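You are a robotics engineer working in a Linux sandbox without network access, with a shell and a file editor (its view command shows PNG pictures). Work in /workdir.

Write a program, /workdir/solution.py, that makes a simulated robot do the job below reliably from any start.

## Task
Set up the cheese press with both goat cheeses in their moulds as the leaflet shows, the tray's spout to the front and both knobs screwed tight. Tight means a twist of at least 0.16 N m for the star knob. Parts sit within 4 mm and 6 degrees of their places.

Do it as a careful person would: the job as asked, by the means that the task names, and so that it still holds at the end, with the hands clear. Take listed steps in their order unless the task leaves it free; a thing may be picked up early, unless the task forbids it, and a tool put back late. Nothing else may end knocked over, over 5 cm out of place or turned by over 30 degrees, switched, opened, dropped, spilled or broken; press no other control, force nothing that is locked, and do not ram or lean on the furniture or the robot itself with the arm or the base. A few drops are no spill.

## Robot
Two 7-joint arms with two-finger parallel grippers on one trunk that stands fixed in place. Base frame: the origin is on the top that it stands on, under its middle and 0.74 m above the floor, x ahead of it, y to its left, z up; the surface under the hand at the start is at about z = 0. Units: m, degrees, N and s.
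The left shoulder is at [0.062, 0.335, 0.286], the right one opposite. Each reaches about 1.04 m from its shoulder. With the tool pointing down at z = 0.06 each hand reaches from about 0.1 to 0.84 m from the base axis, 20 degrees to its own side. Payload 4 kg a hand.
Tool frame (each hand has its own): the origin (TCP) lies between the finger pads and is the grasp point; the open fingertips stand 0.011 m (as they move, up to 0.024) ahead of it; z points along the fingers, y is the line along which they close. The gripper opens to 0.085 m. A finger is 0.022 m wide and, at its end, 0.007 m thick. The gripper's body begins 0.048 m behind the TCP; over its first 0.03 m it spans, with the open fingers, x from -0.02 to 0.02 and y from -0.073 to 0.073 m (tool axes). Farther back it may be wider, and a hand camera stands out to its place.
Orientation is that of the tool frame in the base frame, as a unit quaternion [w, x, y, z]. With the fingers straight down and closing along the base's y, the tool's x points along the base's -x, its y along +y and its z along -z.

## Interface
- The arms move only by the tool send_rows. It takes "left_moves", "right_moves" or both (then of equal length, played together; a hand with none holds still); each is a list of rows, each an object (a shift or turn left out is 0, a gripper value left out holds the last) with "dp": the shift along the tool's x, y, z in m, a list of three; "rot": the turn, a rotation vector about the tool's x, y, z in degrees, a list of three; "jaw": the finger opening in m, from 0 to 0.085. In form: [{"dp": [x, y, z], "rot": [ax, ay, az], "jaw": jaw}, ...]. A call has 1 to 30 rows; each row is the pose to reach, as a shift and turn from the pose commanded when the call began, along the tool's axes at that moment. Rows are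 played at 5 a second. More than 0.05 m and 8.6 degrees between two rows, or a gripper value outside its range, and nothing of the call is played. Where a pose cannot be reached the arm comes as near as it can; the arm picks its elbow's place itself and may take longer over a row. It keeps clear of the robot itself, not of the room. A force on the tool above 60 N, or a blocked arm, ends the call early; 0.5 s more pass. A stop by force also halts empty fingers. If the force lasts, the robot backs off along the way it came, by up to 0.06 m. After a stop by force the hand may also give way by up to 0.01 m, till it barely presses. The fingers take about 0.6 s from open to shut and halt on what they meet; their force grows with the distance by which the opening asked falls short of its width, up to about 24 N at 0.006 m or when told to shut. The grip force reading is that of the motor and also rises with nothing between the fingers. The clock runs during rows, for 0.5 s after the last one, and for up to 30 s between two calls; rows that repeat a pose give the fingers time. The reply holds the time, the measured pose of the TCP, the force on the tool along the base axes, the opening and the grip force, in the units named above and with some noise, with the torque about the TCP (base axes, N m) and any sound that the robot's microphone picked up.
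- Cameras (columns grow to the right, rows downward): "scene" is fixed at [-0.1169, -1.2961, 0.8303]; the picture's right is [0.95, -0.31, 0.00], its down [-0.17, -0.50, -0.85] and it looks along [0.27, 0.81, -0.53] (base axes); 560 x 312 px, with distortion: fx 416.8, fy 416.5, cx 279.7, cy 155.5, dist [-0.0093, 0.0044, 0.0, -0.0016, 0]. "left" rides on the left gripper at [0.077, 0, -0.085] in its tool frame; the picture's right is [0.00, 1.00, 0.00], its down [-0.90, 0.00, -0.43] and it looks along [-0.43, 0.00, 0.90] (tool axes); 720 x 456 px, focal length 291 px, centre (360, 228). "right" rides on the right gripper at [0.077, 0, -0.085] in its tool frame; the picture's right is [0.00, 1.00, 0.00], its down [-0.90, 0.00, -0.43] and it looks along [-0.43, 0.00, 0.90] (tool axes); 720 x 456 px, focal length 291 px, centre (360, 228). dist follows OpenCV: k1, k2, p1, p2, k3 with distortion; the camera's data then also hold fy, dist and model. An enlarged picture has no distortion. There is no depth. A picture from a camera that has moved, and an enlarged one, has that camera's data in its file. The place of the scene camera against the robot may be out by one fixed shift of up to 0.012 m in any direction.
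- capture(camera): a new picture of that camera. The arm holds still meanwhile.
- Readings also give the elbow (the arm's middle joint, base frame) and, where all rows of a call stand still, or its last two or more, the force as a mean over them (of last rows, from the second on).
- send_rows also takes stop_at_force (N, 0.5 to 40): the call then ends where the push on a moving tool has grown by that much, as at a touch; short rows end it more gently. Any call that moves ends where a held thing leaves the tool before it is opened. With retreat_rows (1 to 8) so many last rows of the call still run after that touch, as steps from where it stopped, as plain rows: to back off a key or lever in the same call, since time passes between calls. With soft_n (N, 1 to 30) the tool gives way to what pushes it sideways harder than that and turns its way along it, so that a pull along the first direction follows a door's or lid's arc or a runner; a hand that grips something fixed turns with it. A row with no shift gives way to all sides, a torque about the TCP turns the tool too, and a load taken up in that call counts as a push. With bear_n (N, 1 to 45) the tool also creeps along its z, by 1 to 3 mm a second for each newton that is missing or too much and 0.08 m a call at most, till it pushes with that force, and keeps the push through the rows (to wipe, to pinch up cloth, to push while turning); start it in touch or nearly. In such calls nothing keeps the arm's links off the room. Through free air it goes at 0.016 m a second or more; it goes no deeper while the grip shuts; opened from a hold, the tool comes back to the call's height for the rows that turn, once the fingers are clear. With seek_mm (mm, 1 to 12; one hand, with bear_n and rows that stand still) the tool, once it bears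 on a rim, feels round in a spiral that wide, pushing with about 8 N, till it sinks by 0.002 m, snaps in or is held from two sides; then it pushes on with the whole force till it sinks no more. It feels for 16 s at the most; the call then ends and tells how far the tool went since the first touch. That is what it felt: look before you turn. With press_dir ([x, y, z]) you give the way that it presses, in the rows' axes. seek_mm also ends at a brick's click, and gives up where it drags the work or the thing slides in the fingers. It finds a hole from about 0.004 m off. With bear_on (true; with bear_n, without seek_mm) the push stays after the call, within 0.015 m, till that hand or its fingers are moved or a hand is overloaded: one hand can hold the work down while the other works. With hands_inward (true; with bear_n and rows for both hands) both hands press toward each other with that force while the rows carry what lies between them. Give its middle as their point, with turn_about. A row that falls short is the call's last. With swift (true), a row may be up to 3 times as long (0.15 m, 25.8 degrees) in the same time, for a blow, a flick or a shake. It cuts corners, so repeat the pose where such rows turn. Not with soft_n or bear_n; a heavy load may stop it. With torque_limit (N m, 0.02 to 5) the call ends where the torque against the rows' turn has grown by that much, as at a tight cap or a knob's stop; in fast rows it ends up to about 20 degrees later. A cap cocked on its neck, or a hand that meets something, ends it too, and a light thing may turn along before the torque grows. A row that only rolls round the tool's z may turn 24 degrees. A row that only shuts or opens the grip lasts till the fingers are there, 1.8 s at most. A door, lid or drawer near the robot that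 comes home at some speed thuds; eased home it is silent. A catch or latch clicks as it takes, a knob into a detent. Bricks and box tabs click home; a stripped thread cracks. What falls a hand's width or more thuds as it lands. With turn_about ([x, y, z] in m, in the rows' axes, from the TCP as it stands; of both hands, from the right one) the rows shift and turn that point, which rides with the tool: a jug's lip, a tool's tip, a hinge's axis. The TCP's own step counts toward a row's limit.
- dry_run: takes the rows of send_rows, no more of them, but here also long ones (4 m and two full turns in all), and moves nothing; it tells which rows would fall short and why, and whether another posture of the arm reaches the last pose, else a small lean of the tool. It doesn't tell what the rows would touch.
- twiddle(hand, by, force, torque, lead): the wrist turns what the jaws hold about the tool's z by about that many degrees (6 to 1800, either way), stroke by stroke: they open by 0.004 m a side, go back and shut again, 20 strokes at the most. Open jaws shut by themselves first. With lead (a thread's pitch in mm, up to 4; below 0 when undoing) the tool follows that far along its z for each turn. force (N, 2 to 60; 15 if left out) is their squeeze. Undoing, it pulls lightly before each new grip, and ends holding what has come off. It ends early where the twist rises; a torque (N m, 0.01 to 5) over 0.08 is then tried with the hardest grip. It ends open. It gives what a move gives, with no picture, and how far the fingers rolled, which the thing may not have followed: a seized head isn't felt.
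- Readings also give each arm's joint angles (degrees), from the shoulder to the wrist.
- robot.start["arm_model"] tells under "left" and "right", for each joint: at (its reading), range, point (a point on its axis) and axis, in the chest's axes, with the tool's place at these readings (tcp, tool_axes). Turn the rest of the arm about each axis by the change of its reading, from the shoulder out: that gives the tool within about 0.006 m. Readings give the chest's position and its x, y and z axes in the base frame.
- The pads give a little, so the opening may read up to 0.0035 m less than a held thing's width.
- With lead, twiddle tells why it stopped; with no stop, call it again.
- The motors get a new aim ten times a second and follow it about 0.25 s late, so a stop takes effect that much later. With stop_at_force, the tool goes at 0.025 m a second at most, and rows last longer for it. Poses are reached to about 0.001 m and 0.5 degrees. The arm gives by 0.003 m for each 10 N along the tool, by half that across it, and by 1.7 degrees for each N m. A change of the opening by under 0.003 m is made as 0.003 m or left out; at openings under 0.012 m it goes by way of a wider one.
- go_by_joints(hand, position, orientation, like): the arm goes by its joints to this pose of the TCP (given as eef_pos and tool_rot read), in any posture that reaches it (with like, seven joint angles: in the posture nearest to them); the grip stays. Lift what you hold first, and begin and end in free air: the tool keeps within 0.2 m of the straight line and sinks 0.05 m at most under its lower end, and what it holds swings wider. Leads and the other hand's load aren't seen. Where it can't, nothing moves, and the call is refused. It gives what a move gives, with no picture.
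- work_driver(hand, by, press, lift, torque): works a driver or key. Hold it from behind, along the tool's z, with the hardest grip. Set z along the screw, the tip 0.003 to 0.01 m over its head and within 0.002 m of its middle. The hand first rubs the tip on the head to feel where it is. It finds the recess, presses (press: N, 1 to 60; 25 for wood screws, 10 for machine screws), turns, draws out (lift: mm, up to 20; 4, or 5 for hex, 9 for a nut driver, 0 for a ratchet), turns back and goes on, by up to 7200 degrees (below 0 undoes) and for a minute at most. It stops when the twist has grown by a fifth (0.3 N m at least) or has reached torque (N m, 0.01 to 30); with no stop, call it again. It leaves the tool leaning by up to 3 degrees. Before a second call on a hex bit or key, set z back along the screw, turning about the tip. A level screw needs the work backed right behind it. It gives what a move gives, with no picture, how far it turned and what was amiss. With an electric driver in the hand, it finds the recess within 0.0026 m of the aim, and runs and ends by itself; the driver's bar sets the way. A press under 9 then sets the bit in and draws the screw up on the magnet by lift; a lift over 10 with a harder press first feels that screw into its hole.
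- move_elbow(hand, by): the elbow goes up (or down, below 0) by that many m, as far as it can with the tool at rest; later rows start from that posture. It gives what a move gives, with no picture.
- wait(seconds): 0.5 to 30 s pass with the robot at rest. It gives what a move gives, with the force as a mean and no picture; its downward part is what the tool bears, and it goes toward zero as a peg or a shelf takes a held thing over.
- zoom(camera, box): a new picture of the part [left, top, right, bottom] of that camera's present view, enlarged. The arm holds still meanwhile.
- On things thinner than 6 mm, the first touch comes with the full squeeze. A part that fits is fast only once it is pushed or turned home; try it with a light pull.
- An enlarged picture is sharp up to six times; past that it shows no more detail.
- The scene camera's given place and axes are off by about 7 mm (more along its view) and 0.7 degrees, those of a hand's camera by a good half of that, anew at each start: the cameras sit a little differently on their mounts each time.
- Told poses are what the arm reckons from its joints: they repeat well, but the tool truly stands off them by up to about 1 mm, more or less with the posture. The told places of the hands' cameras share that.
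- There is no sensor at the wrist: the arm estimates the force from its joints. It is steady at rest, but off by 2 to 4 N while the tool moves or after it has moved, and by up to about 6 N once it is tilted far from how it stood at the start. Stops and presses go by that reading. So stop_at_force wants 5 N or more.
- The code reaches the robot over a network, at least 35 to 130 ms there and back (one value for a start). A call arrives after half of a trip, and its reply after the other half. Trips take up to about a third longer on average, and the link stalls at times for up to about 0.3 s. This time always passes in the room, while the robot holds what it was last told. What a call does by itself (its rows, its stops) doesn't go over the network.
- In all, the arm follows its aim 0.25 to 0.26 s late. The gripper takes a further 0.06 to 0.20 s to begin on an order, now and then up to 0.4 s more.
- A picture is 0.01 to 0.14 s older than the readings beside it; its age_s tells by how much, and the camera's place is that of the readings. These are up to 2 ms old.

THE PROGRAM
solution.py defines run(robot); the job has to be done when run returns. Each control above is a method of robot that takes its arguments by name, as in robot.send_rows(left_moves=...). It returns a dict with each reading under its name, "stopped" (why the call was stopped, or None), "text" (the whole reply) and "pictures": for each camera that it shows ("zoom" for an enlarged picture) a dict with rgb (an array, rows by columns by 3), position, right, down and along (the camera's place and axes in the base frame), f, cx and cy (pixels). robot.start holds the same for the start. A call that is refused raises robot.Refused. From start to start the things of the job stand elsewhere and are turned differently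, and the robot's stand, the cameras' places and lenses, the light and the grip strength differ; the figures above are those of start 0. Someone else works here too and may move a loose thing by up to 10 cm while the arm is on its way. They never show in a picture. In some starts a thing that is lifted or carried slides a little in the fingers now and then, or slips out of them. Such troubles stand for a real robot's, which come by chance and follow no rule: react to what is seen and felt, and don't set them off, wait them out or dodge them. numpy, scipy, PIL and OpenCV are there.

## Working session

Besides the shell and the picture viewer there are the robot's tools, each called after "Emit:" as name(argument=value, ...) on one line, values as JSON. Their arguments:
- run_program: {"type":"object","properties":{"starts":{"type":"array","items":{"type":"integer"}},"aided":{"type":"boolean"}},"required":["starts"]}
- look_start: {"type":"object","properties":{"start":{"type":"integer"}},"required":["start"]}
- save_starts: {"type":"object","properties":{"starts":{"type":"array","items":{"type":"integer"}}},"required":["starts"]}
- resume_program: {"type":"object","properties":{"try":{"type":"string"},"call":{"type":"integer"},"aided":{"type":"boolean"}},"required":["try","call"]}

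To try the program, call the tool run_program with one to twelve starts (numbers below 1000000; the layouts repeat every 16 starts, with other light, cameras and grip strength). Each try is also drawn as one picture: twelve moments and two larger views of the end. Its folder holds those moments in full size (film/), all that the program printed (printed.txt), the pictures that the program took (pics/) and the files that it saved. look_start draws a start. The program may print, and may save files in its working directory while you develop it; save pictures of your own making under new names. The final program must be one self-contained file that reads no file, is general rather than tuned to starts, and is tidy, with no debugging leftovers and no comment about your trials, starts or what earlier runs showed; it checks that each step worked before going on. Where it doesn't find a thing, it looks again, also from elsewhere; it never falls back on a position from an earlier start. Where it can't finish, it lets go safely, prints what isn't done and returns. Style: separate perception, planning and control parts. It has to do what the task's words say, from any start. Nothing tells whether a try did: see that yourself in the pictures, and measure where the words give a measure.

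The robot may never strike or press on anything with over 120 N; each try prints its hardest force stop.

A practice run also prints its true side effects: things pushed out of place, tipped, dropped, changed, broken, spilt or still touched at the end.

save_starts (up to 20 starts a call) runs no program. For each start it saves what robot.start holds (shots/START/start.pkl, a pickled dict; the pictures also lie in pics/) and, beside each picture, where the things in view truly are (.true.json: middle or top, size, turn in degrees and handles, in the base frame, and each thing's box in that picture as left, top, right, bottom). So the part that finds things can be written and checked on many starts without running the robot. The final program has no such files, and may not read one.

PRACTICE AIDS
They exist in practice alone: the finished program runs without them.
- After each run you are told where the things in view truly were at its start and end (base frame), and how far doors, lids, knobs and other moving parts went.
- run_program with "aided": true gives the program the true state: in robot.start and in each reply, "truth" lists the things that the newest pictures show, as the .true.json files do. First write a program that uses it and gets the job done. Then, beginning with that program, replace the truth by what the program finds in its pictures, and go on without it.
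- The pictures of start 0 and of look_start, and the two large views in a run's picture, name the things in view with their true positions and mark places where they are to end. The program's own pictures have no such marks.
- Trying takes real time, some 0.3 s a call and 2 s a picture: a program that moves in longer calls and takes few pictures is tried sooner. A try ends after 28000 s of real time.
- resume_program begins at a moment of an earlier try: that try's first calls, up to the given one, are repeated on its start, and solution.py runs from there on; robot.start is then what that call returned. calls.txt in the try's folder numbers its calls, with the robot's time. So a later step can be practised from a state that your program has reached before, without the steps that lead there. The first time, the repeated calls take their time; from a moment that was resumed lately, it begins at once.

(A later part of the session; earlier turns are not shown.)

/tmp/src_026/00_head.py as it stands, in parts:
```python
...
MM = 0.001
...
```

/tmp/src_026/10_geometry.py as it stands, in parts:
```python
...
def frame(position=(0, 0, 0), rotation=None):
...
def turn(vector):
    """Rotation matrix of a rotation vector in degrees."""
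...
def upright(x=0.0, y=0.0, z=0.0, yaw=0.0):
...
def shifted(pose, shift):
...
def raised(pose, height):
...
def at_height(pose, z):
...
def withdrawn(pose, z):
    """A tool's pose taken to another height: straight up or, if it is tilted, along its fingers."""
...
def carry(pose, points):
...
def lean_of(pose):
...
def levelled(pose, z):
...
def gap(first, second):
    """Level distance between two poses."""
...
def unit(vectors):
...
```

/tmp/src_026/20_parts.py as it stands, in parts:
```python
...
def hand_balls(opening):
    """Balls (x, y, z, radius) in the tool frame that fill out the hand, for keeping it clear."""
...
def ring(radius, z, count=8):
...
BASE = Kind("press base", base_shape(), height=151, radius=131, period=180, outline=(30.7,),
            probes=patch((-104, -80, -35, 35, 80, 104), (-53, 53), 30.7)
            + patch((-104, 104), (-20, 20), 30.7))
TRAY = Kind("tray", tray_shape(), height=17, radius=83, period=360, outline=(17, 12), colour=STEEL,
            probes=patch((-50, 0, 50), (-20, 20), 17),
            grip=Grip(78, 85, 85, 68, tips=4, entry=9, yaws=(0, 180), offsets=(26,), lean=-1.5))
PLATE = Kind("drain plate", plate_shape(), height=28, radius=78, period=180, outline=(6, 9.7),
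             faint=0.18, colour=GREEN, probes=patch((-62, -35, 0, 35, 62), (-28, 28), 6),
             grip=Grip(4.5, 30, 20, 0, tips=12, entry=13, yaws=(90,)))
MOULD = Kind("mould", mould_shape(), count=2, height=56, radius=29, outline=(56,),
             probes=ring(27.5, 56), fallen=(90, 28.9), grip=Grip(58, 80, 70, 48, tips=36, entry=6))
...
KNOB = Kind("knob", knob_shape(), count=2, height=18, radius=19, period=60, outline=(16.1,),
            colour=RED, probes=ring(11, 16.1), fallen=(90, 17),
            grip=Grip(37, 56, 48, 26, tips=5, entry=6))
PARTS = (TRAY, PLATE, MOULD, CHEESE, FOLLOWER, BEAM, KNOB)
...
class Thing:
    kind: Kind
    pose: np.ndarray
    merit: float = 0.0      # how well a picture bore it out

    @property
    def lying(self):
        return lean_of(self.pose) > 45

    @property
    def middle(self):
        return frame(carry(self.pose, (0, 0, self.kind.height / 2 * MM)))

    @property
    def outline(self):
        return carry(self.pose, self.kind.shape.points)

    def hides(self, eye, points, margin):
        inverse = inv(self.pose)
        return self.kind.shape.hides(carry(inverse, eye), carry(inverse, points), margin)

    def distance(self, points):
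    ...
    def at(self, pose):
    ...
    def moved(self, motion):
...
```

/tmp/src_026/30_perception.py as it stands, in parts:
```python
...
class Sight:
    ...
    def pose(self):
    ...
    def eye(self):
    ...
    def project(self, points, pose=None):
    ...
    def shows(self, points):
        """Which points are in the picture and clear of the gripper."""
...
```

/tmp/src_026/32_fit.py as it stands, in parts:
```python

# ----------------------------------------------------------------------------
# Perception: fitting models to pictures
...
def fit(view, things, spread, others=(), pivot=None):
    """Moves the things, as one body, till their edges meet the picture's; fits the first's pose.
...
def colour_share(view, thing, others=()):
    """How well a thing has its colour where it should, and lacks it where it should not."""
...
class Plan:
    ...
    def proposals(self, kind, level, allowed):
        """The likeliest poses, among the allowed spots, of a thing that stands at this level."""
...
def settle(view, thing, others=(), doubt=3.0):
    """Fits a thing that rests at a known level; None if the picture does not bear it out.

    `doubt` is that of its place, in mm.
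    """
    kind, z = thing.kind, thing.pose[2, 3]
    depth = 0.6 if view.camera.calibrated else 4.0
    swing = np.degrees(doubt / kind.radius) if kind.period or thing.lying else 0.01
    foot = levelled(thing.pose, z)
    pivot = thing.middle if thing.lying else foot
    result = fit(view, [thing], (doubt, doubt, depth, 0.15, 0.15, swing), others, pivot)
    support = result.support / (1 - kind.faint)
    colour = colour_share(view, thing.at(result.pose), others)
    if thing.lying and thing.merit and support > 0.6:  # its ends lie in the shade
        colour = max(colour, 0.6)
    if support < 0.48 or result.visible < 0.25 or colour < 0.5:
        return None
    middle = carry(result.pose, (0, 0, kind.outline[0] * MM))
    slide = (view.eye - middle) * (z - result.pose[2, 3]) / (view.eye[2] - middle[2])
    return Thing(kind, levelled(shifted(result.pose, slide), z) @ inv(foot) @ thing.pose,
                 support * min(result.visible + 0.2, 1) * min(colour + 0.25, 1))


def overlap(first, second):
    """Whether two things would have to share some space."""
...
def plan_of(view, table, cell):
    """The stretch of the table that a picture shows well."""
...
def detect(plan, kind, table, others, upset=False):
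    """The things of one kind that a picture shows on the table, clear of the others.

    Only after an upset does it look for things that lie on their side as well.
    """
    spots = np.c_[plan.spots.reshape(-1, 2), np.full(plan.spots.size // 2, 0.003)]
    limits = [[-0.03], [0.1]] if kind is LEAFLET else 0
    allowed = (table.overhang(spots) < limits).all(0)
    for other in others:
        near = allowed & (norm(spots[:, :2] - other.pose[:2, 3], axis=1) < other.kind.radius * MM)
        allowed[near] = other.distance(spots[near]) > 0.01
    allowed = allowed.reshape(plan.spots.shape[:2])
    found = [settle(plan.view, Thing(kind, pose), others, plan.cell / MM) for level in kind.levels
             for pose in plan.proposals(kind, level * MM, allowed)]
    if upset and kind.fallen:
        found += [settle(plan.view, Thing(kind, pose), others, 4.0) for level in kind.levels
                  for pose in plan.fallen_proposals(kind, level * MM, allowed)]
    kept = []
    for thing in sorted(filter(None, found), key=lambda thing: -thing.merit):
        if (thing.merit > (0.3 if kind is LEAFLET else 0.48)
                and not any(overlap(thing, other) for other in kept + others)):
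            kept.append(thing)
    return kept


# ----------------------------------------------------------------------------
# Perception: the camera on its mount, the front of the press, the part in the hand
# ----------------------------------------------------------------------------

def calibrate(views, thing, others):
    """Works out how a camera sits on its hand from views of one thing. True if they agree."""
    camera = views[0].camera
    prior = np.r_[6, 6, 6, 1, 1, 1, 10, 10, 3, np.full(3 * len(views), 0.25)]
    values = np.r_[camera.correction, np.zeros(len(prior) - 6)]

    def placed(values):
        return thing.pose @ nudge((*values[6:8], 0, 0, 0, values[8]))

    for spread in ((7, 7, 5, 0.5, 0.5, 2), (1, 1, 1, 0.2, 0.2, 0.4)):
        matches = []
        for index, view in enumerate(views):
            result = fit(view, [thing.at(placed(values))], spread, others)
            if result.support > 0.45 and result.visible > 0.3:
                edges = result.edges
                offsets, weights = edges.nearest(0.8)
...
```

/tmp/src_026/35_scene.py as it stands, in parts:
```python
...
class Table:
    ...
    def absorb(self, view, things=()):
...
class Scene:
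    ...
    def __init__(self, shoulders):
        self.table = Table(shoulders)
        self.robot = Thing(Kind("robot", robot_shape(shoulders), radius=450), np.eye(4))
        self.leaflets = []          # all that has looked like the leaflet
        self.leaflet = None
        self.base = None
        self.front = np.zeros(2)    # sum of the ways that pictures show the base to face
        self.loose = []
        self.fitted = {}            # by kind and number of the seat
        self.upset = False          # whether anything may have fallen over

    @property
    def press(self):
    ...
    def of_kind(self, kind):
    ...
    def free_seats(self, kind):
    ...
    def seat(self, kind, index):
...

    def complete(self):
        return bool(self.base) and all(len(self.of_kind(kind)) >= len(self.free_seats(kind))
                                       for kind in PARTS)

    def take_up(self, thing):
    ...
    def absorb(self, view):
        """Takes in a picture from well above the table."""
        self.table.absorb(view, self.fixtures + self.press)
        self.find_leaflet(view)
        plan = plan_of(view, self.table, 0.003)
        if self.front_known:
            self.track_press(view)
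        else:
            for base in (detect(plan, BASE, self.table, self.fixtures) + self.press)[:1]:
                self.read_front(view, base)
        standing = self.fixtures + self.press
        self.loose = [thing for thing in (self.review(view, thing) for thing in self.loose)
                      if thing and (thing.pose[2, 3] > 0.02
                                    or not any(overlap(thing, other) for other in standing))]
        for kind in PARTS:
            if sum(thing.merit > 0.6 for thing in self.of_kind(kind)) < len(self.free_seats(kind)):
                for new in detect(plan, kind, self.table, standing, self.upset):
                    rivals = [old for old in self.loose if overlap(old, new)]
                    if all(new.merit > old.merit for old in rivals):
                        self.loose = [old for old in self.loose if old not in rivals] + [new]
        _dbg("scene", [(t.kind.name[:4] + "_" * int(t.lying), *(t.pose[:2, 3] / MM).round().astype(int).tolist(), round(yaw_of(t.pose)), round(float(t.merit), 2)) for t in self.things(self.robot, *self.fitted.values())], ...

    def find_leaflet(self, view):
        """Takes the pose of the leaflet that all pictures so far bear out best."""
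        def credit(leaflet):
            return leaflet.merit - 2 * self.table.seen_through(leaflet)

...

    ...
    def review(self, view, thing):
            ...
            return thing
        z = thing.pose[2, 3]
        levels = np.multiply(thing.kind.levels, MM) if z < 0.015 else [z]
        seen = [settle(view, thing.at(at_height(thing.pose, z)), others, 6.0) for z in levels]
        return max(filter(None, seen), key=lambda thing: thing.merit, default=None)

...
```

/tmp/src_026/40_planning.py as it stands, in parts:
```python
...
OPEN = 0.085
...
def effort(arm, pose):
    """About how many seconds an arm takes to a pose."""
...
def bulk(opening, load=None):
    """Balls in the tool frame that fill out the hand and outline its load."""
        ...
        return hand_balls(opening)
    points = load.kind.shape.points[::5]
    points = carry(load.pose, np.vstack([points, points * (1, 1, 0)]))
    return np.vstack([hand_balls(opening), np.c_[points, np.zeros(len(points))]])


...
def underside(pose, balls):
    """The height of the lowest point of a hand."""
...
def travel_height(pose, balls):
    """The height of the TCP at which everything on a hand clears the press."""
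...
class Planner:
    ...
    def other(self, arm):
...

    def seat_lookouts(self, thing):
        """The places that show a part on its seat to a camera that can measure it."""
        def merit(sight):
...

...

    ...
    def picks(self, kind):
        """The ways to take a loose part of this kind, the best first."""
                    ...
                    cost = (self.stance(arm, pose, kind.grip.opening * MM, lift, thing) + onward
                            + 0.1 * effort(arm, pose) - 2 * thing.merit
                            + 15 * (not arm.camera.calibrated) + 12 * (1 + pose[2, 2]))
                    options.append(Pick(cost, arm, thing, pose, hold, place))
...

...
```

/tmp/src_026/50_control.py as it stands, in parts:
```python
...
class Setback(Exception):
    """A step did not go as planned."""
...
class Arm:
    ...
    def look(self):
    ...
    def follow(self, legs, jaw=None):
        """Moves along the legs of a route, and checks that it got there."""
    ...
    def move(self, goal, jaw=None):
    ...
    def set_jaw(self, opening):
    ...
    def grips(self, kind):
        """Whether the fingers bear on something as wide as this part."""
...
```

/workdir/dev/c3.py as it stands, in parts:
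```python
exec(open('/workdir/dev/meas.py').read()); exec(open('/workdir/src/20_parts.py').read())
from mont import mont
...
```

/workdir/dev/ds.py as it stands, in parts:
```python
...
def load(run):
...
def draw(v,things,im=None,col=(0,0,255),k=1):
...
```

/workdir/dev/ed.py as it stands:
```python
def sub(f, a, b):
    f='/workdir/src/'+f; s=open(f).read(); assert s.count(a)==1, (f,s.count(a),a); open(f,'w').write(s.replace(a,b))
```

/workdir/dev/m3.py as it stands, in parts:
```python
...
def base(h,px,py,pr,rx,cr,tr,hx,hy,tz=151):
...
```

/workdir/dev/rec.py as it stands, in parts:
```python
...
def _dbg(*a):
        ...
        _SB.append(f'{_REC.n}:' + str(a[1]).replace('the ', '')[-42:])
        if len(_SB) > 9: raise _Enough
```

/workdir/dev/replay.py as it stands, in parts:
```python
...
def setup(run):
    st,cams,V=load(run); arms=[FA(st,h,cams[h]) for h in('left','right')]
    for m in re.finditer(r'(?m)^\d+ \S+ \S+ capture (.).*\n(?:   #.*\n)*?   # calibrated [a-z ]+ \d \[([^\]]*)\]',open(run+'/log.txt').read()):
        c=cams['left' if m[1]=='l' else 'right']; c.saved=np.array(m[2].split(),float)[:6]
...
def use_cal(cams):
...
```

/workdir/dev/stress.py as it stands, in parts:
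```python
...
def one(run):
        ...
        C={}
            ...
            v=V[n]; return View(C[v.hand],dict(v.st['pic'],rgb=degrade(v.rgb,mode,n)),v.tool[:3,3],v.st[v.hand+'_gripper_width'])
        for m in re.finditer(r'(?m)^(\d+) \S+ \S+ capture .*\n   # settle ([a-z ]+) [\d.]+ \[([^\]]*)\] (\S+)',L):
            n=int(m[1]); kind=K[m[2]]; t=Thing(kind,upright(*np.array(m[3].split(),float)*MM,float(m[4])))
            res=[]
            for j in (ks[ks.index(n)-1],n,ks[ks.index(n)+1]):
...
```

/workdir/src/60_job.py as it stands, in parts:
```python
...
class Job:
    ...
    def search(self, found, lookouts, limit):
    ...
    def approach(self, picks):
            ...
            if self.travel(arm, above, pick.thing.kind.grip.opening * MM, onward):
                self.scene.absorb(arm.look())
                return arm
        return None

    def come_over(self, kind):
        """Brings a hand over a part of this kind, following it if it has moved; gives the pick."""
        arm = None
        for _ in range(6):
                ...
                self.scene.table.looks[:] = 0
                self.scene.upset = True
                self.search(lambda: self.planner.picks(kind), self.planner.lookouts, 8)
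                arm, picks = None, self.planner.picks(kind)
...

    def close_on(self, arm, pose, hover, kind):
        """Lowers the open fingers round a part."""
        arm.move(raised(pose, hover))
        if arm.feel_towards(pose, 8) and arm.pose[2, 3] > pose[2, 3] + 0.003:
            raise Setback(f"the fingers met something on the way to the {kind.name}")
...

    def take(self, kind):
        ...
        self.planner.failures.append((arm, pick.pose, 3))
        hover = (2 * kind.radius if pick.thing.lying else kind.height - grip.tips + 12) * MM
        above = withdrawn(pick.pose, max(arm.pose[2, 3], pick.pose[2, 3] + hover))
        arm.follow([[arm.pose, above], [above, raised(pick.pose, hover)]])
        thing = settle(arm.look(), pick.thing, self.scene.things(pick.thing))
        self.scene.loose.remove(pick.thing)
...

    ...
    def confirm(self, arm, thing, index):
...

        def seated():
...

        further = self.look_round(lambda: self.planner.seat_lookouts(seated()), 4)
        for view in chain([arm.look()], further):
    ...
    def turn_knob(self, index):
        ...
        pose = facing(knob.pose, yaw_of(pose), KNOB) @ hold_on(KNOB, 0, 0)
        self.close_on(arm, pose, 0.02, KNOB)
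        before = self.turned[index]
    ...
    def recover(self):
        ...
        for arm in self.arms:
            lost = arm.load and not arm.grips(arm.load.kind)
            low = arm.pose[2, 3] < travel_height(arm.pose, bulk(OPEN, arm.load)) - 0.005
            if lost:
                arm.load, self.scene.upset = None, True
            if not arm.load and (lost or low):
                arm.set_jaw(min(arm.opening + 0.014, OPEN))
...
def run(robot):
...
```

```bash
cd /workdir && cat > /tmp/e7.py <<'EOF'
exec(open('/workdir/dev/ed.py').read())
sub('20_parts.py','''    @property
    def middle(self):
''','''    @property
    def perched(self):
        """Whether it rests on or against the press, at no known level or lean."""
        return not self.lying and (self.pose[2, 3] > 0.015 or lean_of(self.pose) > 2)

    @property
    def middle(self):
''')
sub('32_fit.py','''    """Fits a thing that rests at a known level; None if the picture does not bear it out.

    `doubt` is that of its place, in mm.
    """
    kind, z = thing.kind, thing.pose[2, 3]
    depth = 0.6 if view.camera.calibrated else 4.0
    swing = np.degrees(doubt / kind.radius) if kind.period or thing.lying else 0.01
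    foot = levelled(thing.pose, z)
    pivot = thing.middle if thing.lying else foot
    result = fit(view, [thing], (doubt, doubt, depth, 0.15, 0.15, swing), others, pivot)
''','''    """Fits a thing at rest, whose place is `doubt` mm unsure; None if it is not borne out."""
    kind, z = thing.kind, thing.pose[2, 3]
    depth, lean = (0.6 if view.camera.calibrated else 4.0), 0.15
    swing = np.degrees(doubt / kind.radius) if kind.period or thing.lying else 0.01
    foot = levelled(thing.pose, z)
    pivot = thing.middle if thing.lying else foot
    if thing.perched:
        depth, lean, pivot = 4.0, 6.0, thing.pose @ upright(z=kind.outline[0] * MM)
    result = fit(view, [thing], (doubt, doubt, depth, lean, lean, swing), others, pivot)
''')
sub('32_fit.py','''    return Thing(kind, levelled(shifted(result.pose, slide), z) @ inv(foot) @ thing.pose,
                 support * min(result.visible + 0.2, 1) * min(colour + 0.25, 1))
''','''    resting = levelled(shifted(result.pose, slide), z) @ inv(foot) @ thing.pose
    return Thing(kind, result.pose if thing.perched else resting,
                 support * min(result.visible + 0.2, 1) * min(colour + 0.25, 1))
''')
sub('32_fit.py','''            kept.append(thing)
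    return kept

''','''            kept.append(thing)
    return kept


def detect_perched(plan, kind, press, others):
    """The part of this kind, if any, that a picture shows astray on the press; as a list."""
    view, others = plan.view, press + others
    spots = np.c_[plan.spots.reshape(-1, 2), np.full(plan.spots.size // 2, 0.01)]
    allowed = (press[0].distance(spots) < 0.03).reshape(plan.spots.shape[:2])
    levels = {round(thing.pose[2, 3] + thing.kind.outline[0] * MM, 3) for thing in press}
    found = [Thing(kind, pose) for level in levels for pose in plan.proposals(kind, level, allowed)]
    for _ in range(2):
        found = list(filter(None, (settle(view, thing, others) for thing in found)))

    def astray(thing):
        rays = [unit(other.middle[:3, 3] - view.eye) for other in [thing] + press
                if other.kind is kind]
        return all(norm(ray - rays[0]) > 0.02 / view.eye[2] for ray in rays[1:])

    found = [thing for thing in found if thing.merit > 0.55 and thing.perched and astray(thing)]
    return sorted(found, key=lambda thing: thing.merit)[-1:]

''')
sub('35_scene.py','''        self.upset = False          # whether anything may have fallen over
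''','''        self.upset = set()          # the kinds of which one may have fallen
''')
sub('35_scene.py','''    def complete(self):
        return bool(self.base) and all(len(self.of_kind(kind)) >= len(self.free_seats(kind))
                                       for kind in PARTS)
''','''    def enough(self, kind):
        return len(self.of_kind(kind)) >= len(self.free_seats(kind))

    def complete(self):
        return bool(self.base) and all(map(self.enough, PARTS))
''')
sub('35_scene.py','''                      if thing and (thing.pose[2, 3] > 0.02
                                    or not any(overlap(thing, other) for other in standing))]
''','''                      if thing and (thing.perched
                                    or not any(overlap(thing, other) for other in standing))]
''')
sub('35_scene.py','''                for new in detect(plan, kind, self.table, standing, self.upset):
                    rivals = [old for old in self.loose if overlap(old, new)]
                    if all(new.merit > old.merit for old in rivals):
                        self.loose = [old for old in self.loose if old not in rivals] + [new]
''','''                self.admit(detect(plan, kind, self.table, standing, kind in self.upset))
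            if kind in self.upset and view.camera.calibrated and not self.enough(kind):
                self.admit(detect_perched(plan, kind, self.press, self.fixtures))
''')
sub('35_scene.py','''    def find_leaflet(self, view):''','''    def admit(self, found):
        """Takes in parts, each in place of those that it overlaps and is better seen than."""
        for new in found:
            rivals = [old for old in self.loose if overlap(old, new)]
            if all(new.merit > old.merit for old in rivals):
                self.loose = [old for old in self.loose if old not in rivals] + [new]

    def find_leaflet(self, view):''')
sub('35_scene.py','''        z = thing.pose[2, 3]
        levels = np.multiply(thing.kind.levels, MM) if z < 0.015 else [z]
        seen = [settle(view, thing.at(at_height(thing.pose, z)), others, 6.0) for z in levels]
''','''        poses = [thing.pose] if thing.lying or thing.perched else [
            at_height(thing.pose, level * MM) for level in thing.kind.levels]
        seen = [settle(view, thing.at(pose), others, 6.0) for pose in poses]
''')
sub('60_job.py','''                self.scene.upset = True
''','''                self.scene.upset.add(kind)
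''')
sub('60_job.py','''            lost = arm.load and not arm.grips(arm.load.kind)
            low = arm.pose[2, 3] < travel_height(arm.pose, bulk(OPEN, arm.load)) - 0.005
            if lost:
                arm.load, self.scene.upset = None, True
''','''            lost = arm.load and not arm.grips(arm.load.kind) and arm.load.moved(arm.pose)
            low = arm.pose[2, 3] < travel_height(arm.pose, bulk(OPEN, arm.load)) - 0.005
            if lost:
                arm.load = None
                self.scene.upset.add(lost.kind)
''')
sub('60_job.py','''                self.scene.absorb(arm.look())

    def persist''','''                self.scene.absorb(arm.look())
            if lost:
                site = lost.at(levelled(lost.pose, 0.03))
                self.search(lambda: self.scene.enough(site.kind),
                            lambda: self.planner.part_lookouts(site), 3)

    def persist''')
sub('60_job.py','self.planner.seat_lookouts(seated())','self.planner.part_lookouts(seated())')
sub('40_planning.py','''    def seat_lookouts(self, thing):
        """The places that show a part on its seat to a camera that can measure it."""''','''    def part_lookouts(self, thing):
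        """The places that show a part, past the press, to a camera that can measure it."""''')
sub('40_planning.py','''                            + 0.1 * effort(arm, pose) - 2 * thing.merit
''','''                            + 0.1 * effort(arm, pose) - 2 * thing.merit - 30 * thing.perched
''')
EOF
python3 /tmp/e7.py && python3 dev/lint.py; cat src/*.py | awk 'length>100 && !/_dbg/'
cat > /tmp/per1.py <<'EOF'
exec(open('/workdir/dev/replay.py').read())
def _dbg(*a): pass
st,cams,V,arms,sc,P=setup('runs/026_start34'); use_cal(cams)
for k in (-1,0): sc.table.absorb(V[k])
for k in sorted(V)[:7]: sc.absorb(V[k])
for kind in (TRAY,PLATE): sc.fitted[kind,0]=Thing(kind,sc.seat(kind,0)); sc.loose=[t for t in sc.loose if t.kind is not kind]
sc.loose=[t for t in sc.loose if not(t.kind is MOULD and t.pose[0,3]>.4)]
sc.upset.add(MOULD); ims=[]
for k in (107,133,138):
    if k==133:
        i=int(np.argmin([norm(sc.seat(MOULD,i)[:2,3]-(.328,-.06)) for i in (0,1)])); sc.fitted[MOULD,i]=Thing(MOULD,sc.seat(MOULD,i))
    if k>107: sc.loose=[t for t in sc.loose if t.kind is not MOULD]
    t0=time.time(); sc.absorb(V[k]); t1=time.time()
    print(k,[((t.middle[:3,3]/MM).round(1),round(lean_of(t.pose),1),round(t.merit,2),t.perched) for t in sc.of_kind(MOULD)],round(t1-t0,1))
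    for p in P.picks(MOULD)[:2]: print('   pick',round(p.cost,1),p.arm.name,p.thing.perched,(p.pose[:3,3]/MM).round(),round(lean_of(p.pose)),round(lean_of(p.hold)),p.place is not None)
    im=draw(V[k],sc.of_kind(MOULD),k=2); c=V[k].project(np.array([[.34,-.02,.07]]))[0].astype(int)*2
    ims.append(cv2.getRectSubPix(im,(400,400),tuple(map(float,c))))
cv2.imwrite('dev/a.png',np.hstack(ims))
EOF
python3 /tmp/per1.py
```

```text
undefined set()
unused []
attrs? ['append', 'pop', 'remove', 'update']
107 [(array([285.8, 321.3,  28. ]), np.float64(0.0), np.float64(0.72), np.False_), (array([346.2,  -7. ,  60.2]), np.float64(16.6), np.float64(0.6), np.True_)] 3.1
   pick -30.5 right True [352.  -2.  86.] 163 180 True
   pick -30.4 right True [352.  -2.  86.] 163 180 True
133 [] 2.8
138 [] 4.2
```

View /workdir/dev/a.png

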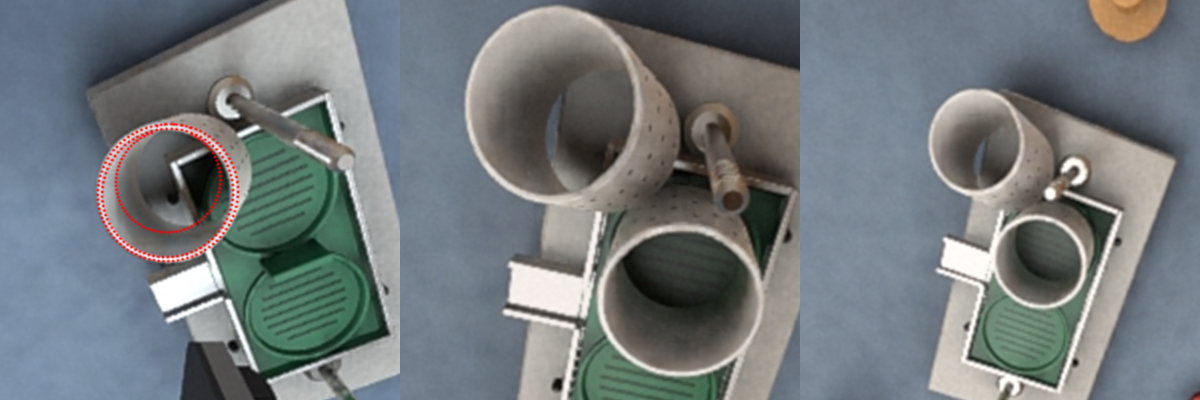

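```bash
cd /workdir && cat > /tmp/e8.py <<'EOF'
exec(open('/workdir/dev/ed.py').read())
s=open('/workdir/src/32_fit.py').read()
a=s.index('def detect_perched'); b=s.index('# ------',a)
s=s[:a]+'''def detect_perched(plan, kind, press, others):
    """The part of this kind, if any, that a picture shows astray on the press; as a list."""
    view, others, top = plan.view, press + others, upright(z=kind.outline[0] * MM)
    spots = np.c_[plan.spots.reshape(-1, 2), np.full(plan.spots.size // 2, 0.01)]
    allowed = (press[0].distance(spots) < 0.04).reshape(plan.spots.shape[:2])
    levels = {round(thing.pose[2, 3] + thing.kind.outline[0] * MM, 3) for thing in press}
    fitted = [thing.pose @ top for thing in press if thing.kind is kind]

    def astray(pose):
        """Whether the camera sees this pose apart from the fitted parts of the kind."""
        rays = unit(np.array([at[:3, 3] for at in [pose @ top] + fitted]) - view.eye)
        return (norm(rays[1:] - rays[0], axis=1) > 0.02 / view.eye[2]).all()

    fits = [fit(view, [Thing(kind, pose)], (3, 3, 5, 4, 4, 3), others, pose @ top)
            for level in levels for pose in plan.proposals(kind, level, allowed) if astray(pose)]
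    fits.sort(key=lambda result: -result.support * min(result.visible + 0.2, 1))
    leans = [top @ frame(rotation=turn(lean)) @ inv(top)
             for lean in [(0, 0, 0)] + ring(10, 0, 6) + ring(20, 0, 10)]
    found = [Thing(kind, result.pose @ lean) for result, lean in product(fits[:3], leans)]
    for count in (6, 1):
        found = filter(None, (settle(view, thing, others) for thing in found))
        found = sorted(found, key=lambda thing: -thing.merit)[:count]
    return [thing for thing in found if thing.merit > 0.55 and thing.perched and astray(thing.pose)]


'''+s[b:]
open('/workdir/src/32_fit.py','w').write(s)
sub('32_fit.py','depth, lean, pivot = 4.0, 6.0,','depth, lean, pivot = 4.0, 4.0,')
EOF
python3 /tmp/e8.py && python3 dev/lint.py; cat src/*.py | awk 'length>100 && !/_dbg/'; python3 /tmp/per1.py
```

```text
undefined set()
unused []
attrs? ['append', 'pop', 'remove', 'update']
107 [(array([285.8, 321.3,  28. ]), np.float64(0.0), np.float64(0.72), np.False_), (array([349.6, -11.1,  67. ]), np.float64(24.7), np.float64(0.71), np.True_)] 5.7
   pick -30.1 right True [354.  -1.  92.] 155 180 True
   pick -30.1 right True [354.  -1.  92.] 155 180 True
133 [(array([359.9,  -2.3,  65.7]), np.float64(20.3), np.float64(0.73), np.True_)] 5.1
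   pick -30.4 right True [364.   6.  91.] 160 180 True
   pick -30.4 right True [364.   6.  91.] 160 180 True
138 [(array([360. ,  -2.5,  65.8]), np.float64(19.5), np.float64(0.6), np.True_)] 6.0
   pick -30.2 right True [364.   6.  91.] 160 180 True
   pick -30.2 right True [364.   6.  91.] 160 180 True
```

View /workdir/dev/a.png

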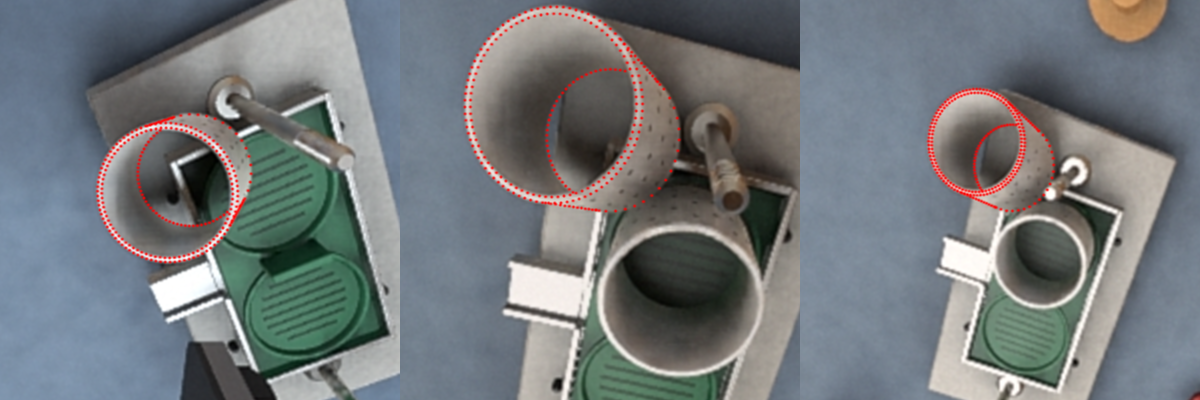

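```bash
cd /workdir && cat > /tmp/e9.py <<'EOF'
exec(open('/workdir/dev/ed.py').read())
sub('60_job.py','''        """Lowers the open fingers round a part."""
        arm.move(raised(pose, hover))
''','''        """Lowers the open fingers round a part, from the pose shifted by `hover`."""
        arm.move(shifted(pose, hover))
''')
sub('60_job.py','''        hover = (2 * kind.radius if pick.thing.lying else kind.height - grip.tips + 12) * MM
        above = withdrawn(pick.pose, max(arm.pose[2, 3], pick.pose[2, 3] + hover))
        arm.follow([[arm.pose, above], [above, raised(pick.pose, hover)]])
''','''        hover = MM * (np.array([0, 0, 2 * kind.radius]) if pick.thing.lying
                      else (kind.height - grip.tips + 12) * pick.thing.pose[:3, 2])
        above = withdrawn(pick.pose, max(arm.pose[2, 3], pick.pose[2, 3] + hover[2]))
        arm.follow([[arm.pose, above], [above, shifted(pick.pose, hover)]])
''')
sub('60_job.py','self.close_on(arm, pose, 0.02, KNOB)','self.close_on(arm, pose, (0, 0, 0.02), KNOB)')
EOF
python3 /tmp/e9.py
cat > /tmp/per2.py <<'EOF'
exec(open('/workdir/dev/replay.py').read())
def _dbg(*a): pass
from multiprocessing import Pool
KN={k.name:k for k in PARTS}
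def one(run):
    st,cams,V,arms,sc,P=setup(run); use_cal(cams); L=open(run+'/log.txt').read(); out=[]; n=0
    for k in [-1,0]+sorted(V)[2:8]: sc.table.absorb(V[k])
    first=L.index('# settle')
    for m in re.finditer(r'(?m)^(\d+) \S+ \S+ capture .*\n((?:   #.*\n)*)',L):
        k,notes=int(m[1]),m[2]
        p=re.search(r'# press (\S+) (\S+) \S+ \[([^\]]*)\] (\S+)',notes)
        if not p or float(p[1])<0.5 or float(p[2])<0.3 or m.start()<first or '# held' in notes: continue
        v=V[k]; xyz=np.array(p[3].split(),float)*MM
        new=upright(*xyz[:2],0,float(p[4]))
        if sc.base:
            mo=new@inv(sc.base.pose)
            for t in sc.press: t.pose=mo@t.pose
        else: sc.base=Thing(BASE,new)
        q=re.search(r'# measure ([a-z ]+) \d',notes)
        if q and sc.free_seats(KN[q[1]]):
            kind=KN[q[1]]; i=min(sc.free_seats(kind),key=lambda i:gap(sc.seat(kind,i),v.tool))
            if kind.count==1 or gap(sc.seat(kind,i),v.tool)<0.02: sc.fitted[kind,i]=Thing(kind,raised(sc.seat(kind,i),-0.0067*(kind is KNOB)))
        due=next((kind for kind in PARTS if sc.free_seats(kind)),None)
        if due is None: break
        if not q and n%2: n+=1; continue
        n+=1
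        for t in detect_perched(plan_of(v,sc.table,0.003),due,sc.press,sc.fixtures):
            out.append((k,due.name,round(float(t.merit),2),((inv(sc.base.pose)@t.pose)[:3,3]/MM).round().tolist(),round(lean_of(t.pose))))
    return run[-11:],n,len(sc.fitted),out
with Pool(2) as p:
    for r in p.imap(one,sys.argv[1:]): print(*r,flush=True)
EOF
time timeout 570 python3 /tmp/per2.py runs/026_start{35,36,37,41,44,46,47,48,54,55,58}
```

```text
026_start35 12 9 [(149, 'cheese', 0.71, [38.0, 0.0, 33.0], 11), (342, 'beam', 0.71, [1.0, -0.0, 118.0], 0)]
026_start36 16 9 [(53, 'tray', 0.8, [51.0, -71.0, 16.0], 34), (314, 'beam', 0.59, [57.0, -3.0, 85.0], 1), (395, 'beam', 0.66, [-1.0, 1.0, 118.0], 3)]
026_start37 15 10 [(335, 'beam', 0.59, [-58.0, 2.0, 86.0], 2), (392, 'beam', 0.59, [0.0, 1.0, 118.0], 0)]
026_start41 13 9 [(172, 'cheese', 0.76, [35.0, -2.0, 91.0], 15), (276, 'beam', 0.79, [85.0, -103.0, 32.0], 10)]
026_start44 14 9 [(139, 'cheese', 0.63, [35.0, 8.0, 84.0], 4), (336, 'beam', 0.57, [56.0, 6.0, 87.0], 11)]
026_start46 16 10 [(372, 'beam', 0.59, [66.0, 4.0, 85.0], 1)]
026_start47 17 10 [(368, 'knob', 0.59, [156.0, 66.0, 30.0], 6)]
026_start48 17 10 [(375, 'beam', 0.7, [-0.0, -0.0, 118.0], 0)]
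026_start54 12 9 [(327, 'beam', 0.57, [57.0, 1.0, 84.0], 7), (395, 'beam', 0.56, [60.0, 2.0, 84.0], 2)]
026_start55 15 9 [(320, 'beam', 0.57, [56.0, -2.0, 85.0], 0)]
026_start58 11 9 []
real	5m32.780s
user	10m51.434s
sys	0m8.179s
```

```bash
cd /workdir && python3 dev/lint.py && grep -n "def detect_perched" -A26 src/32_fit.py | head -5 && grep -n "hover" src/60_job.py | head -12 && python3 /tmp/v1.py 026_start35:149 026_start36:53 026_start41:172 026_start44:139 && python3 -c "
import cv2; im=cv2.imread('/workdir/dev/a.png'); cv2.imwrite('/workdir/dev/a.png',cv2.resize(im,None,fx=.75,fy=.75,interpolation=cv2.INTER_AREA))"
```

```text
undefined set()
unused []
attrs? ['append', 'pop', 'remove', 'update']
307:def detect_perched(plan, kind, press, others):
308-    """The part of this kind, if any, that a picture shows astray on the press; as a list."""
309-    view, others, top = plan.view, press + others, upright(z=kind.outline[0] * MM)
310-    spots = np.c_[plan.spots.reshape(-1, 2), np.full(plan.spots.size // 2, 0.01)]
311-    allowed = (press[0].distance(spots) < 0.04).reshape(plan.spots.shape[:2])
140:    def close_on(self, arm, pose, hover, kind):
141:        """Lowers the open fingers round a part, from the pose shifted by `hover`."""
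142:        arm.move(shifted(pose, hover))
151:        hover = MM * (np.array([0, 0, 2 * kind.radius]) if pick.thing.lying
153:        above = withdrawn(pick.pose, max(arm.pose[2, 3], pick.pose[2, 3] + hover[2]))
154:        arm.follow([[arm.pose, above], [above, shifted(pick.pose, hover)]])
161:        self.close_on(arm, thing.pose @ inv(pick.thing.pose) @ pick.pose, hover, kind)
212:        hover = (grip.entry - grip.drop + 7) * MM
216:        arm.move(at_height(goal, max(arm.pose[2, 3], goal[2, 3] + hover)))
219:                arm.move(raised(goal, hover))
224:            arm.align(raised(aim, hover - 0.003))
230:        arm.move(raised(goal, hover))
```

View /workdir/dev/a.png

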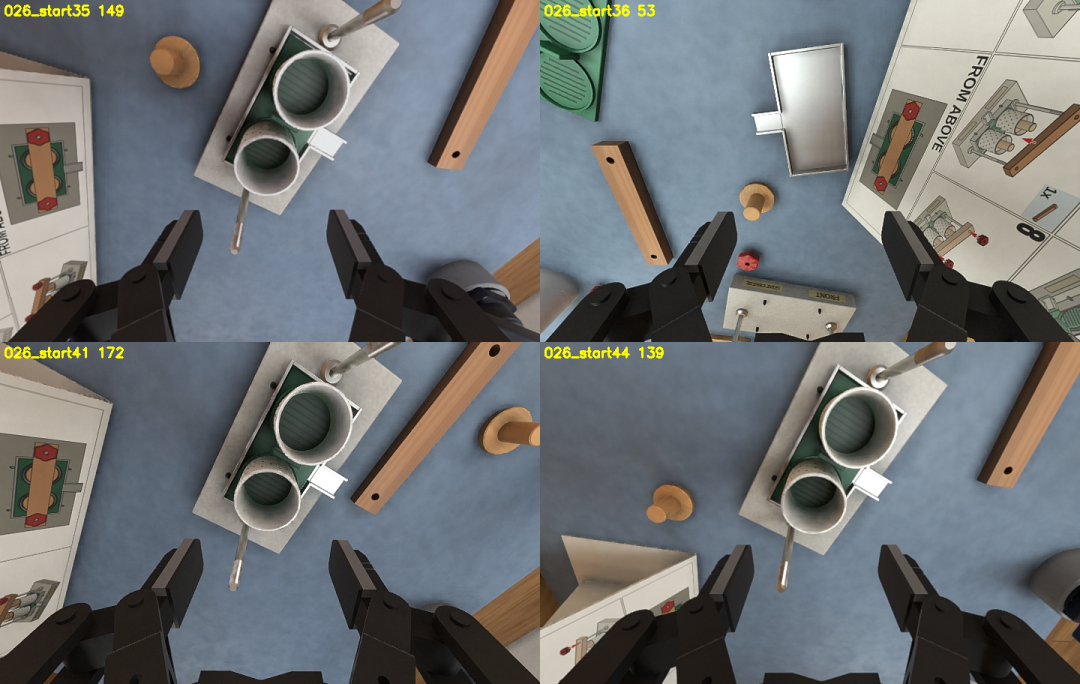

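```bash
cd /workdir && cat > /tmp/e10.py <<'EOF'
exec(open('/workdir/dev/ed.py').read())
s=open('/workdir/src/32_fit.py').read()
a=s.index('def detect_perched'); b=s.index('# ------',a)
s=s[:a]+'''def detect_perched(plan, kind, press, others):
    """The part of this kind, if any, that a picture shows astray on the press; as a list."""
    view, others, top = plan.view, press + others, upright(z=kind.outline[0] * MM)
    spots = np.c_[plan.spots.reshape(-1, 2), np.full(plan.spots.size // 2, 0.01)]
    allowed = (press[0].distance(spots) < 0.04).reshape(plan.spots.shape[:2])
    levels = {round(thing.pose[2, 3] + thing.kind.outline[0] * MM, 3) for thing in press}
    known = [thing.pose @ top for thing in others if thing.kind is kind]

    def new(pose):
        """Whether the camera sees this pose apart from the known parts of the kind."""
        rays = unit(np.array([at[:3, 3] for at in [pose @ top] + known]) - view.eye)
        return (norm(rays[1:] - rays[0], axis=1) > 0.02 / view.eye[2]).all()

    def credible(thing):
        """Whether it shows well and rests on the press, neither afloat nor sunk in."""
        room = min(other.distance(thing.body).min() for other in press)
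        _dbg("perched", kind.name, round(thing.merit, 2), (thing.middle[:3, 3] / MM).round(), round(lean_of(thing.pose)), round(room / MM, 1), round(colour_share(view, thing, others), 2), round(view.shows(thing.outline).mean(), 2))
        return (thing.merit > 0.55 and abs(room + 0.001) < 0.005
                and colour_share(view, thing, others) > 0.8 and view.shows(thing.body).mean() > 0.8)

    fits = [fit(view, [Thing(kind, pose)], (3, 3, 5, 4, 4, 3), others, pose @ top)
            for level in levels for pose in plan.proposals(kind, level, allowed) if new(pose)]
    fits.sort(key=lambda result: -result.support * min(result.visible + 0.2, 1))
    leans = [top @ frame(rotation=turn(lean)) @ inv(top)
             for lean in [(0, 0, 0)] + ring(10, 0, 6) + ring(20, 0, 10)]
    found = [Thing(kind, result.pose @ lean) for result, lean in product(fits[:3], leans)]
    for _ in range(2):
        found = filter(None, (settle(view, thing, others) for thing in found))
        found = sorted(found, key=lambda thing: -thing.merit)[:8]
    return [thing for thing in found if thing.perched and new(thing.pose) and credible(thing)][:1]


'''+s[b:]
open('/workdir/src/32_fit.py','w').write(s)
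sub('20_parts.py','''    def hides(self, eye, points, margin):
        inverse = inv(self.pose)''','''    @property
    def body(self):
        """Points of its outline, and those under them on its underside."""
        points = self.kind.shape.points[::5]
        return carry(self.pose, np.vstack([points, points * (1, 1, 0)]))

    def hides(self, eye, points, margin):
        inverse = inv(self.pose)''')
sub('40_planning.py','''    points = load.kind.shape.points[::5]
    points = carry(load.pose, np.vstack([points, points * (1, 1, 0)]))
    return np.vstack([hand_balls(opening), np.c_[points, np.zeros(len(points))]])
''','''    return np.vstack([hand_balls(opening), np.pad(load.body, ((0, 0), (0, 1)))])
''')
sub('35_scene.py','detect_perched(plan, kind, self.press, self.fixtures))','detect_perched(plan, kind, self.press, self.fixtures + self.loose))')
EOF
python3 /tmp/e10.py && python3 dev/lint.py; cat src/*.py | awk 'length>100 && !/_dbg/'
sed -i "s/^def _dbg(\*a): pass/def _dbg(*a):\n    if a[0]=='perched': print('     ',*a)/" /tmp/per1.py; python3 /tmp/per1.py | awk '!/perched mould/ || (c++%8<2)'
(timeout 1500 python3 /tmp/per2.py runs/026_start{35,36,37,41,44,46,47,48,54,55,58} > /tmp/per2.out 2>&1 &) ; sleep 400; cat /tmp/per2.out
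```

```text
undefined set()
unused []
attrs? ['append', 'pop', 'remove', 'update']
      perched mould 0.71 [350. -11.  67.] 25 -1.2 1.0 1.0
      perched mould 0.71 [350. -11.  67.] 25 -1.2 1.0 1.0
107 [(array([285.8, 321.3,  28. ]), np.float64(0.0), np.float64(0.72), np.False_), (array([349.6, -11.1,  67. ]), np.float64(24.7), np.float64(0.71), np.True_)] 5.7
   pick -30.1 right True [354.  -1.  92.] 155 180 True
   pick -30.1 right True [354.  -1.  92.] 155 180 True
      perched mould 0.73 [360.  -2.  66.] 20 -1.3 1.0 1.0
      perched mould 0.73 [360.  -2.  66.] 20 -1.3 1.0 1.0
133 [(array([359.9,  -2.3,  65.7]), np.float64(20.3), np.float64(0.73), np.True_)] 5.4
   pick -30.4 right True [364.   6.  91.] 160 180 True
   pick -30.4 right True [364.   6.  91.] 160 180 True
      perched mould 0.6 [360.  -2.  66.] 20 -1.0 1.0 1.0
      perched mould 0.6 [360.  -2.  66.] 21 -0.7 1.0 1.0
138 [(array([360. ,  -2.5,  65.8]), np.float64(19.5), np.float64(0.6), np.True_)] 6.5
   pick -30.2 right True [364.   6.  91.] 160 180 True
   pick -30.2 right True [364.   6.  91.] 160 180 True
026_start35 12 9 [(342, 'beam', 0.71, [1.0, -0.0, 118.0], 0)]
026_start36 16 9 []
026_start37 15 10 [(392, 'beam', 0.59, [0.0, 1.0, 118.0], 0)]
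026_start41 13 9 []
026_start44 14 9 []
026_start46 16 10 []
026_start47 17 10 []
026_start48 17 10 [(375, 'beam', 0.7, [-0.0, -0.0, 118.0], 0)]
026_start54 12 9 []
026_start55 15 9 [(320, 'beam', 0.56, [31.0, -1.0, 101.0], 0)]
026_start58 11 9 []
```

```bash
cd /workdir && python3 - <<'EOF'
exec(open('/workdir/dev/ed.py').read())
sub('32_fit.py','thing.merit > 0.55 and abs(room','thing.merit > 0.57 and abs(room')
EOF
cat > dev/inject.py <<'EOF'


# ---- practice only: lets parts fall over the press, to exercise the recovery ----
_carry_to, _init = Job.carry_to, Job.__init__
def _new_init(self, robot):
    _init(self, robot)
    base = [t for t in robot.start.get('truth') or [] if t['name'] == 'press base']
    seed = int(robot.start['pictures']['left']['rgb'].sum()) % 100003
    self._rng = np.random.default_rng(seed)
    real = bool(base) and norm(np.array(base[0]['centre'][:2]) - (0.296, -0.069)) < 0.003
    self._drop = [] if real else list(PARTS[self._rng.integers(0, 5):])
    print('drops planned:', [k.name[:4] for k in self._drop])
def _new_carry_to(self, arm, placings):
    key, pose = _carry_to(self, arm, placings)
    kind = arm.load.kind
    if key is not None and kind in self._drop:
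        self._drop.remove(kind)
        spot = carry(self.scene.base.pose, (self._rng.uniform(-.11, .11), self._rng.uniform(-.09, .09), 0))
        with suppress(Setback):
            arm.move(shifted(arm.pose, np.r_[(spot - arm.load.moved(arm.pose).pose[:3, 3])[:2], 0]))
        arm.set_jaw(min(arm.opening + 0.012, OPEN))
        raise Setback('DROP ' + kind.name[:4])
    return key, pose
Job.carry_to, Job.__init__ = _new_carry_to, _new_init
Job.tighten = lambda self: print('all fitted')
EOF
sed -i 's/if len(_SB) > 9: raise _Enough/if len(_SB) > 11: raise _Enough/' dev/rec.py
./build.sh dev/inject.py && python3 - <<'EOF'
import json
for f in __import__('glob').glob('/workdir/shots/2/pics/*.true.json'): print(f,[t['name'] for t in json.load(open(f))['things']])
EOF
rm -rf /tmp/src_027; cp -r src /tmp/src_027
```

```text
2411 solution.py
/workdir/shots/2/pics/000_scene.true.json ['press base', 'whey tray', 'drain plate', 'cheese mould', 'fresh goat cheese', 'wooden follower', 'cheese mould', 'fresh goat cheese', 'wooden follower', 'press beam', 'star knob', 'star knob', 'leaflet']
/workdir/shots/2/pics/000_right.true.json ['press base', 'whey tray', 'drain plate', 'cheese mould', 'fresh goat cheese', 'wooden follower', 'cheese mould', 'fresh goat cheese', 'wooden follower', 'press beam', 'star knob', 'star knob', 'leaflet']
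/workdir/shots/2/pics/000_left.true.json ['press base', 'whey tray', 'drain plate', 'cheese mould', 'fresh goat cheese', 'wooden follower', 'cheese mould', 'fresh goat cheese', 'wooden follower', 'press beam', 'star knob', 'star knob', 'leaflet']
```

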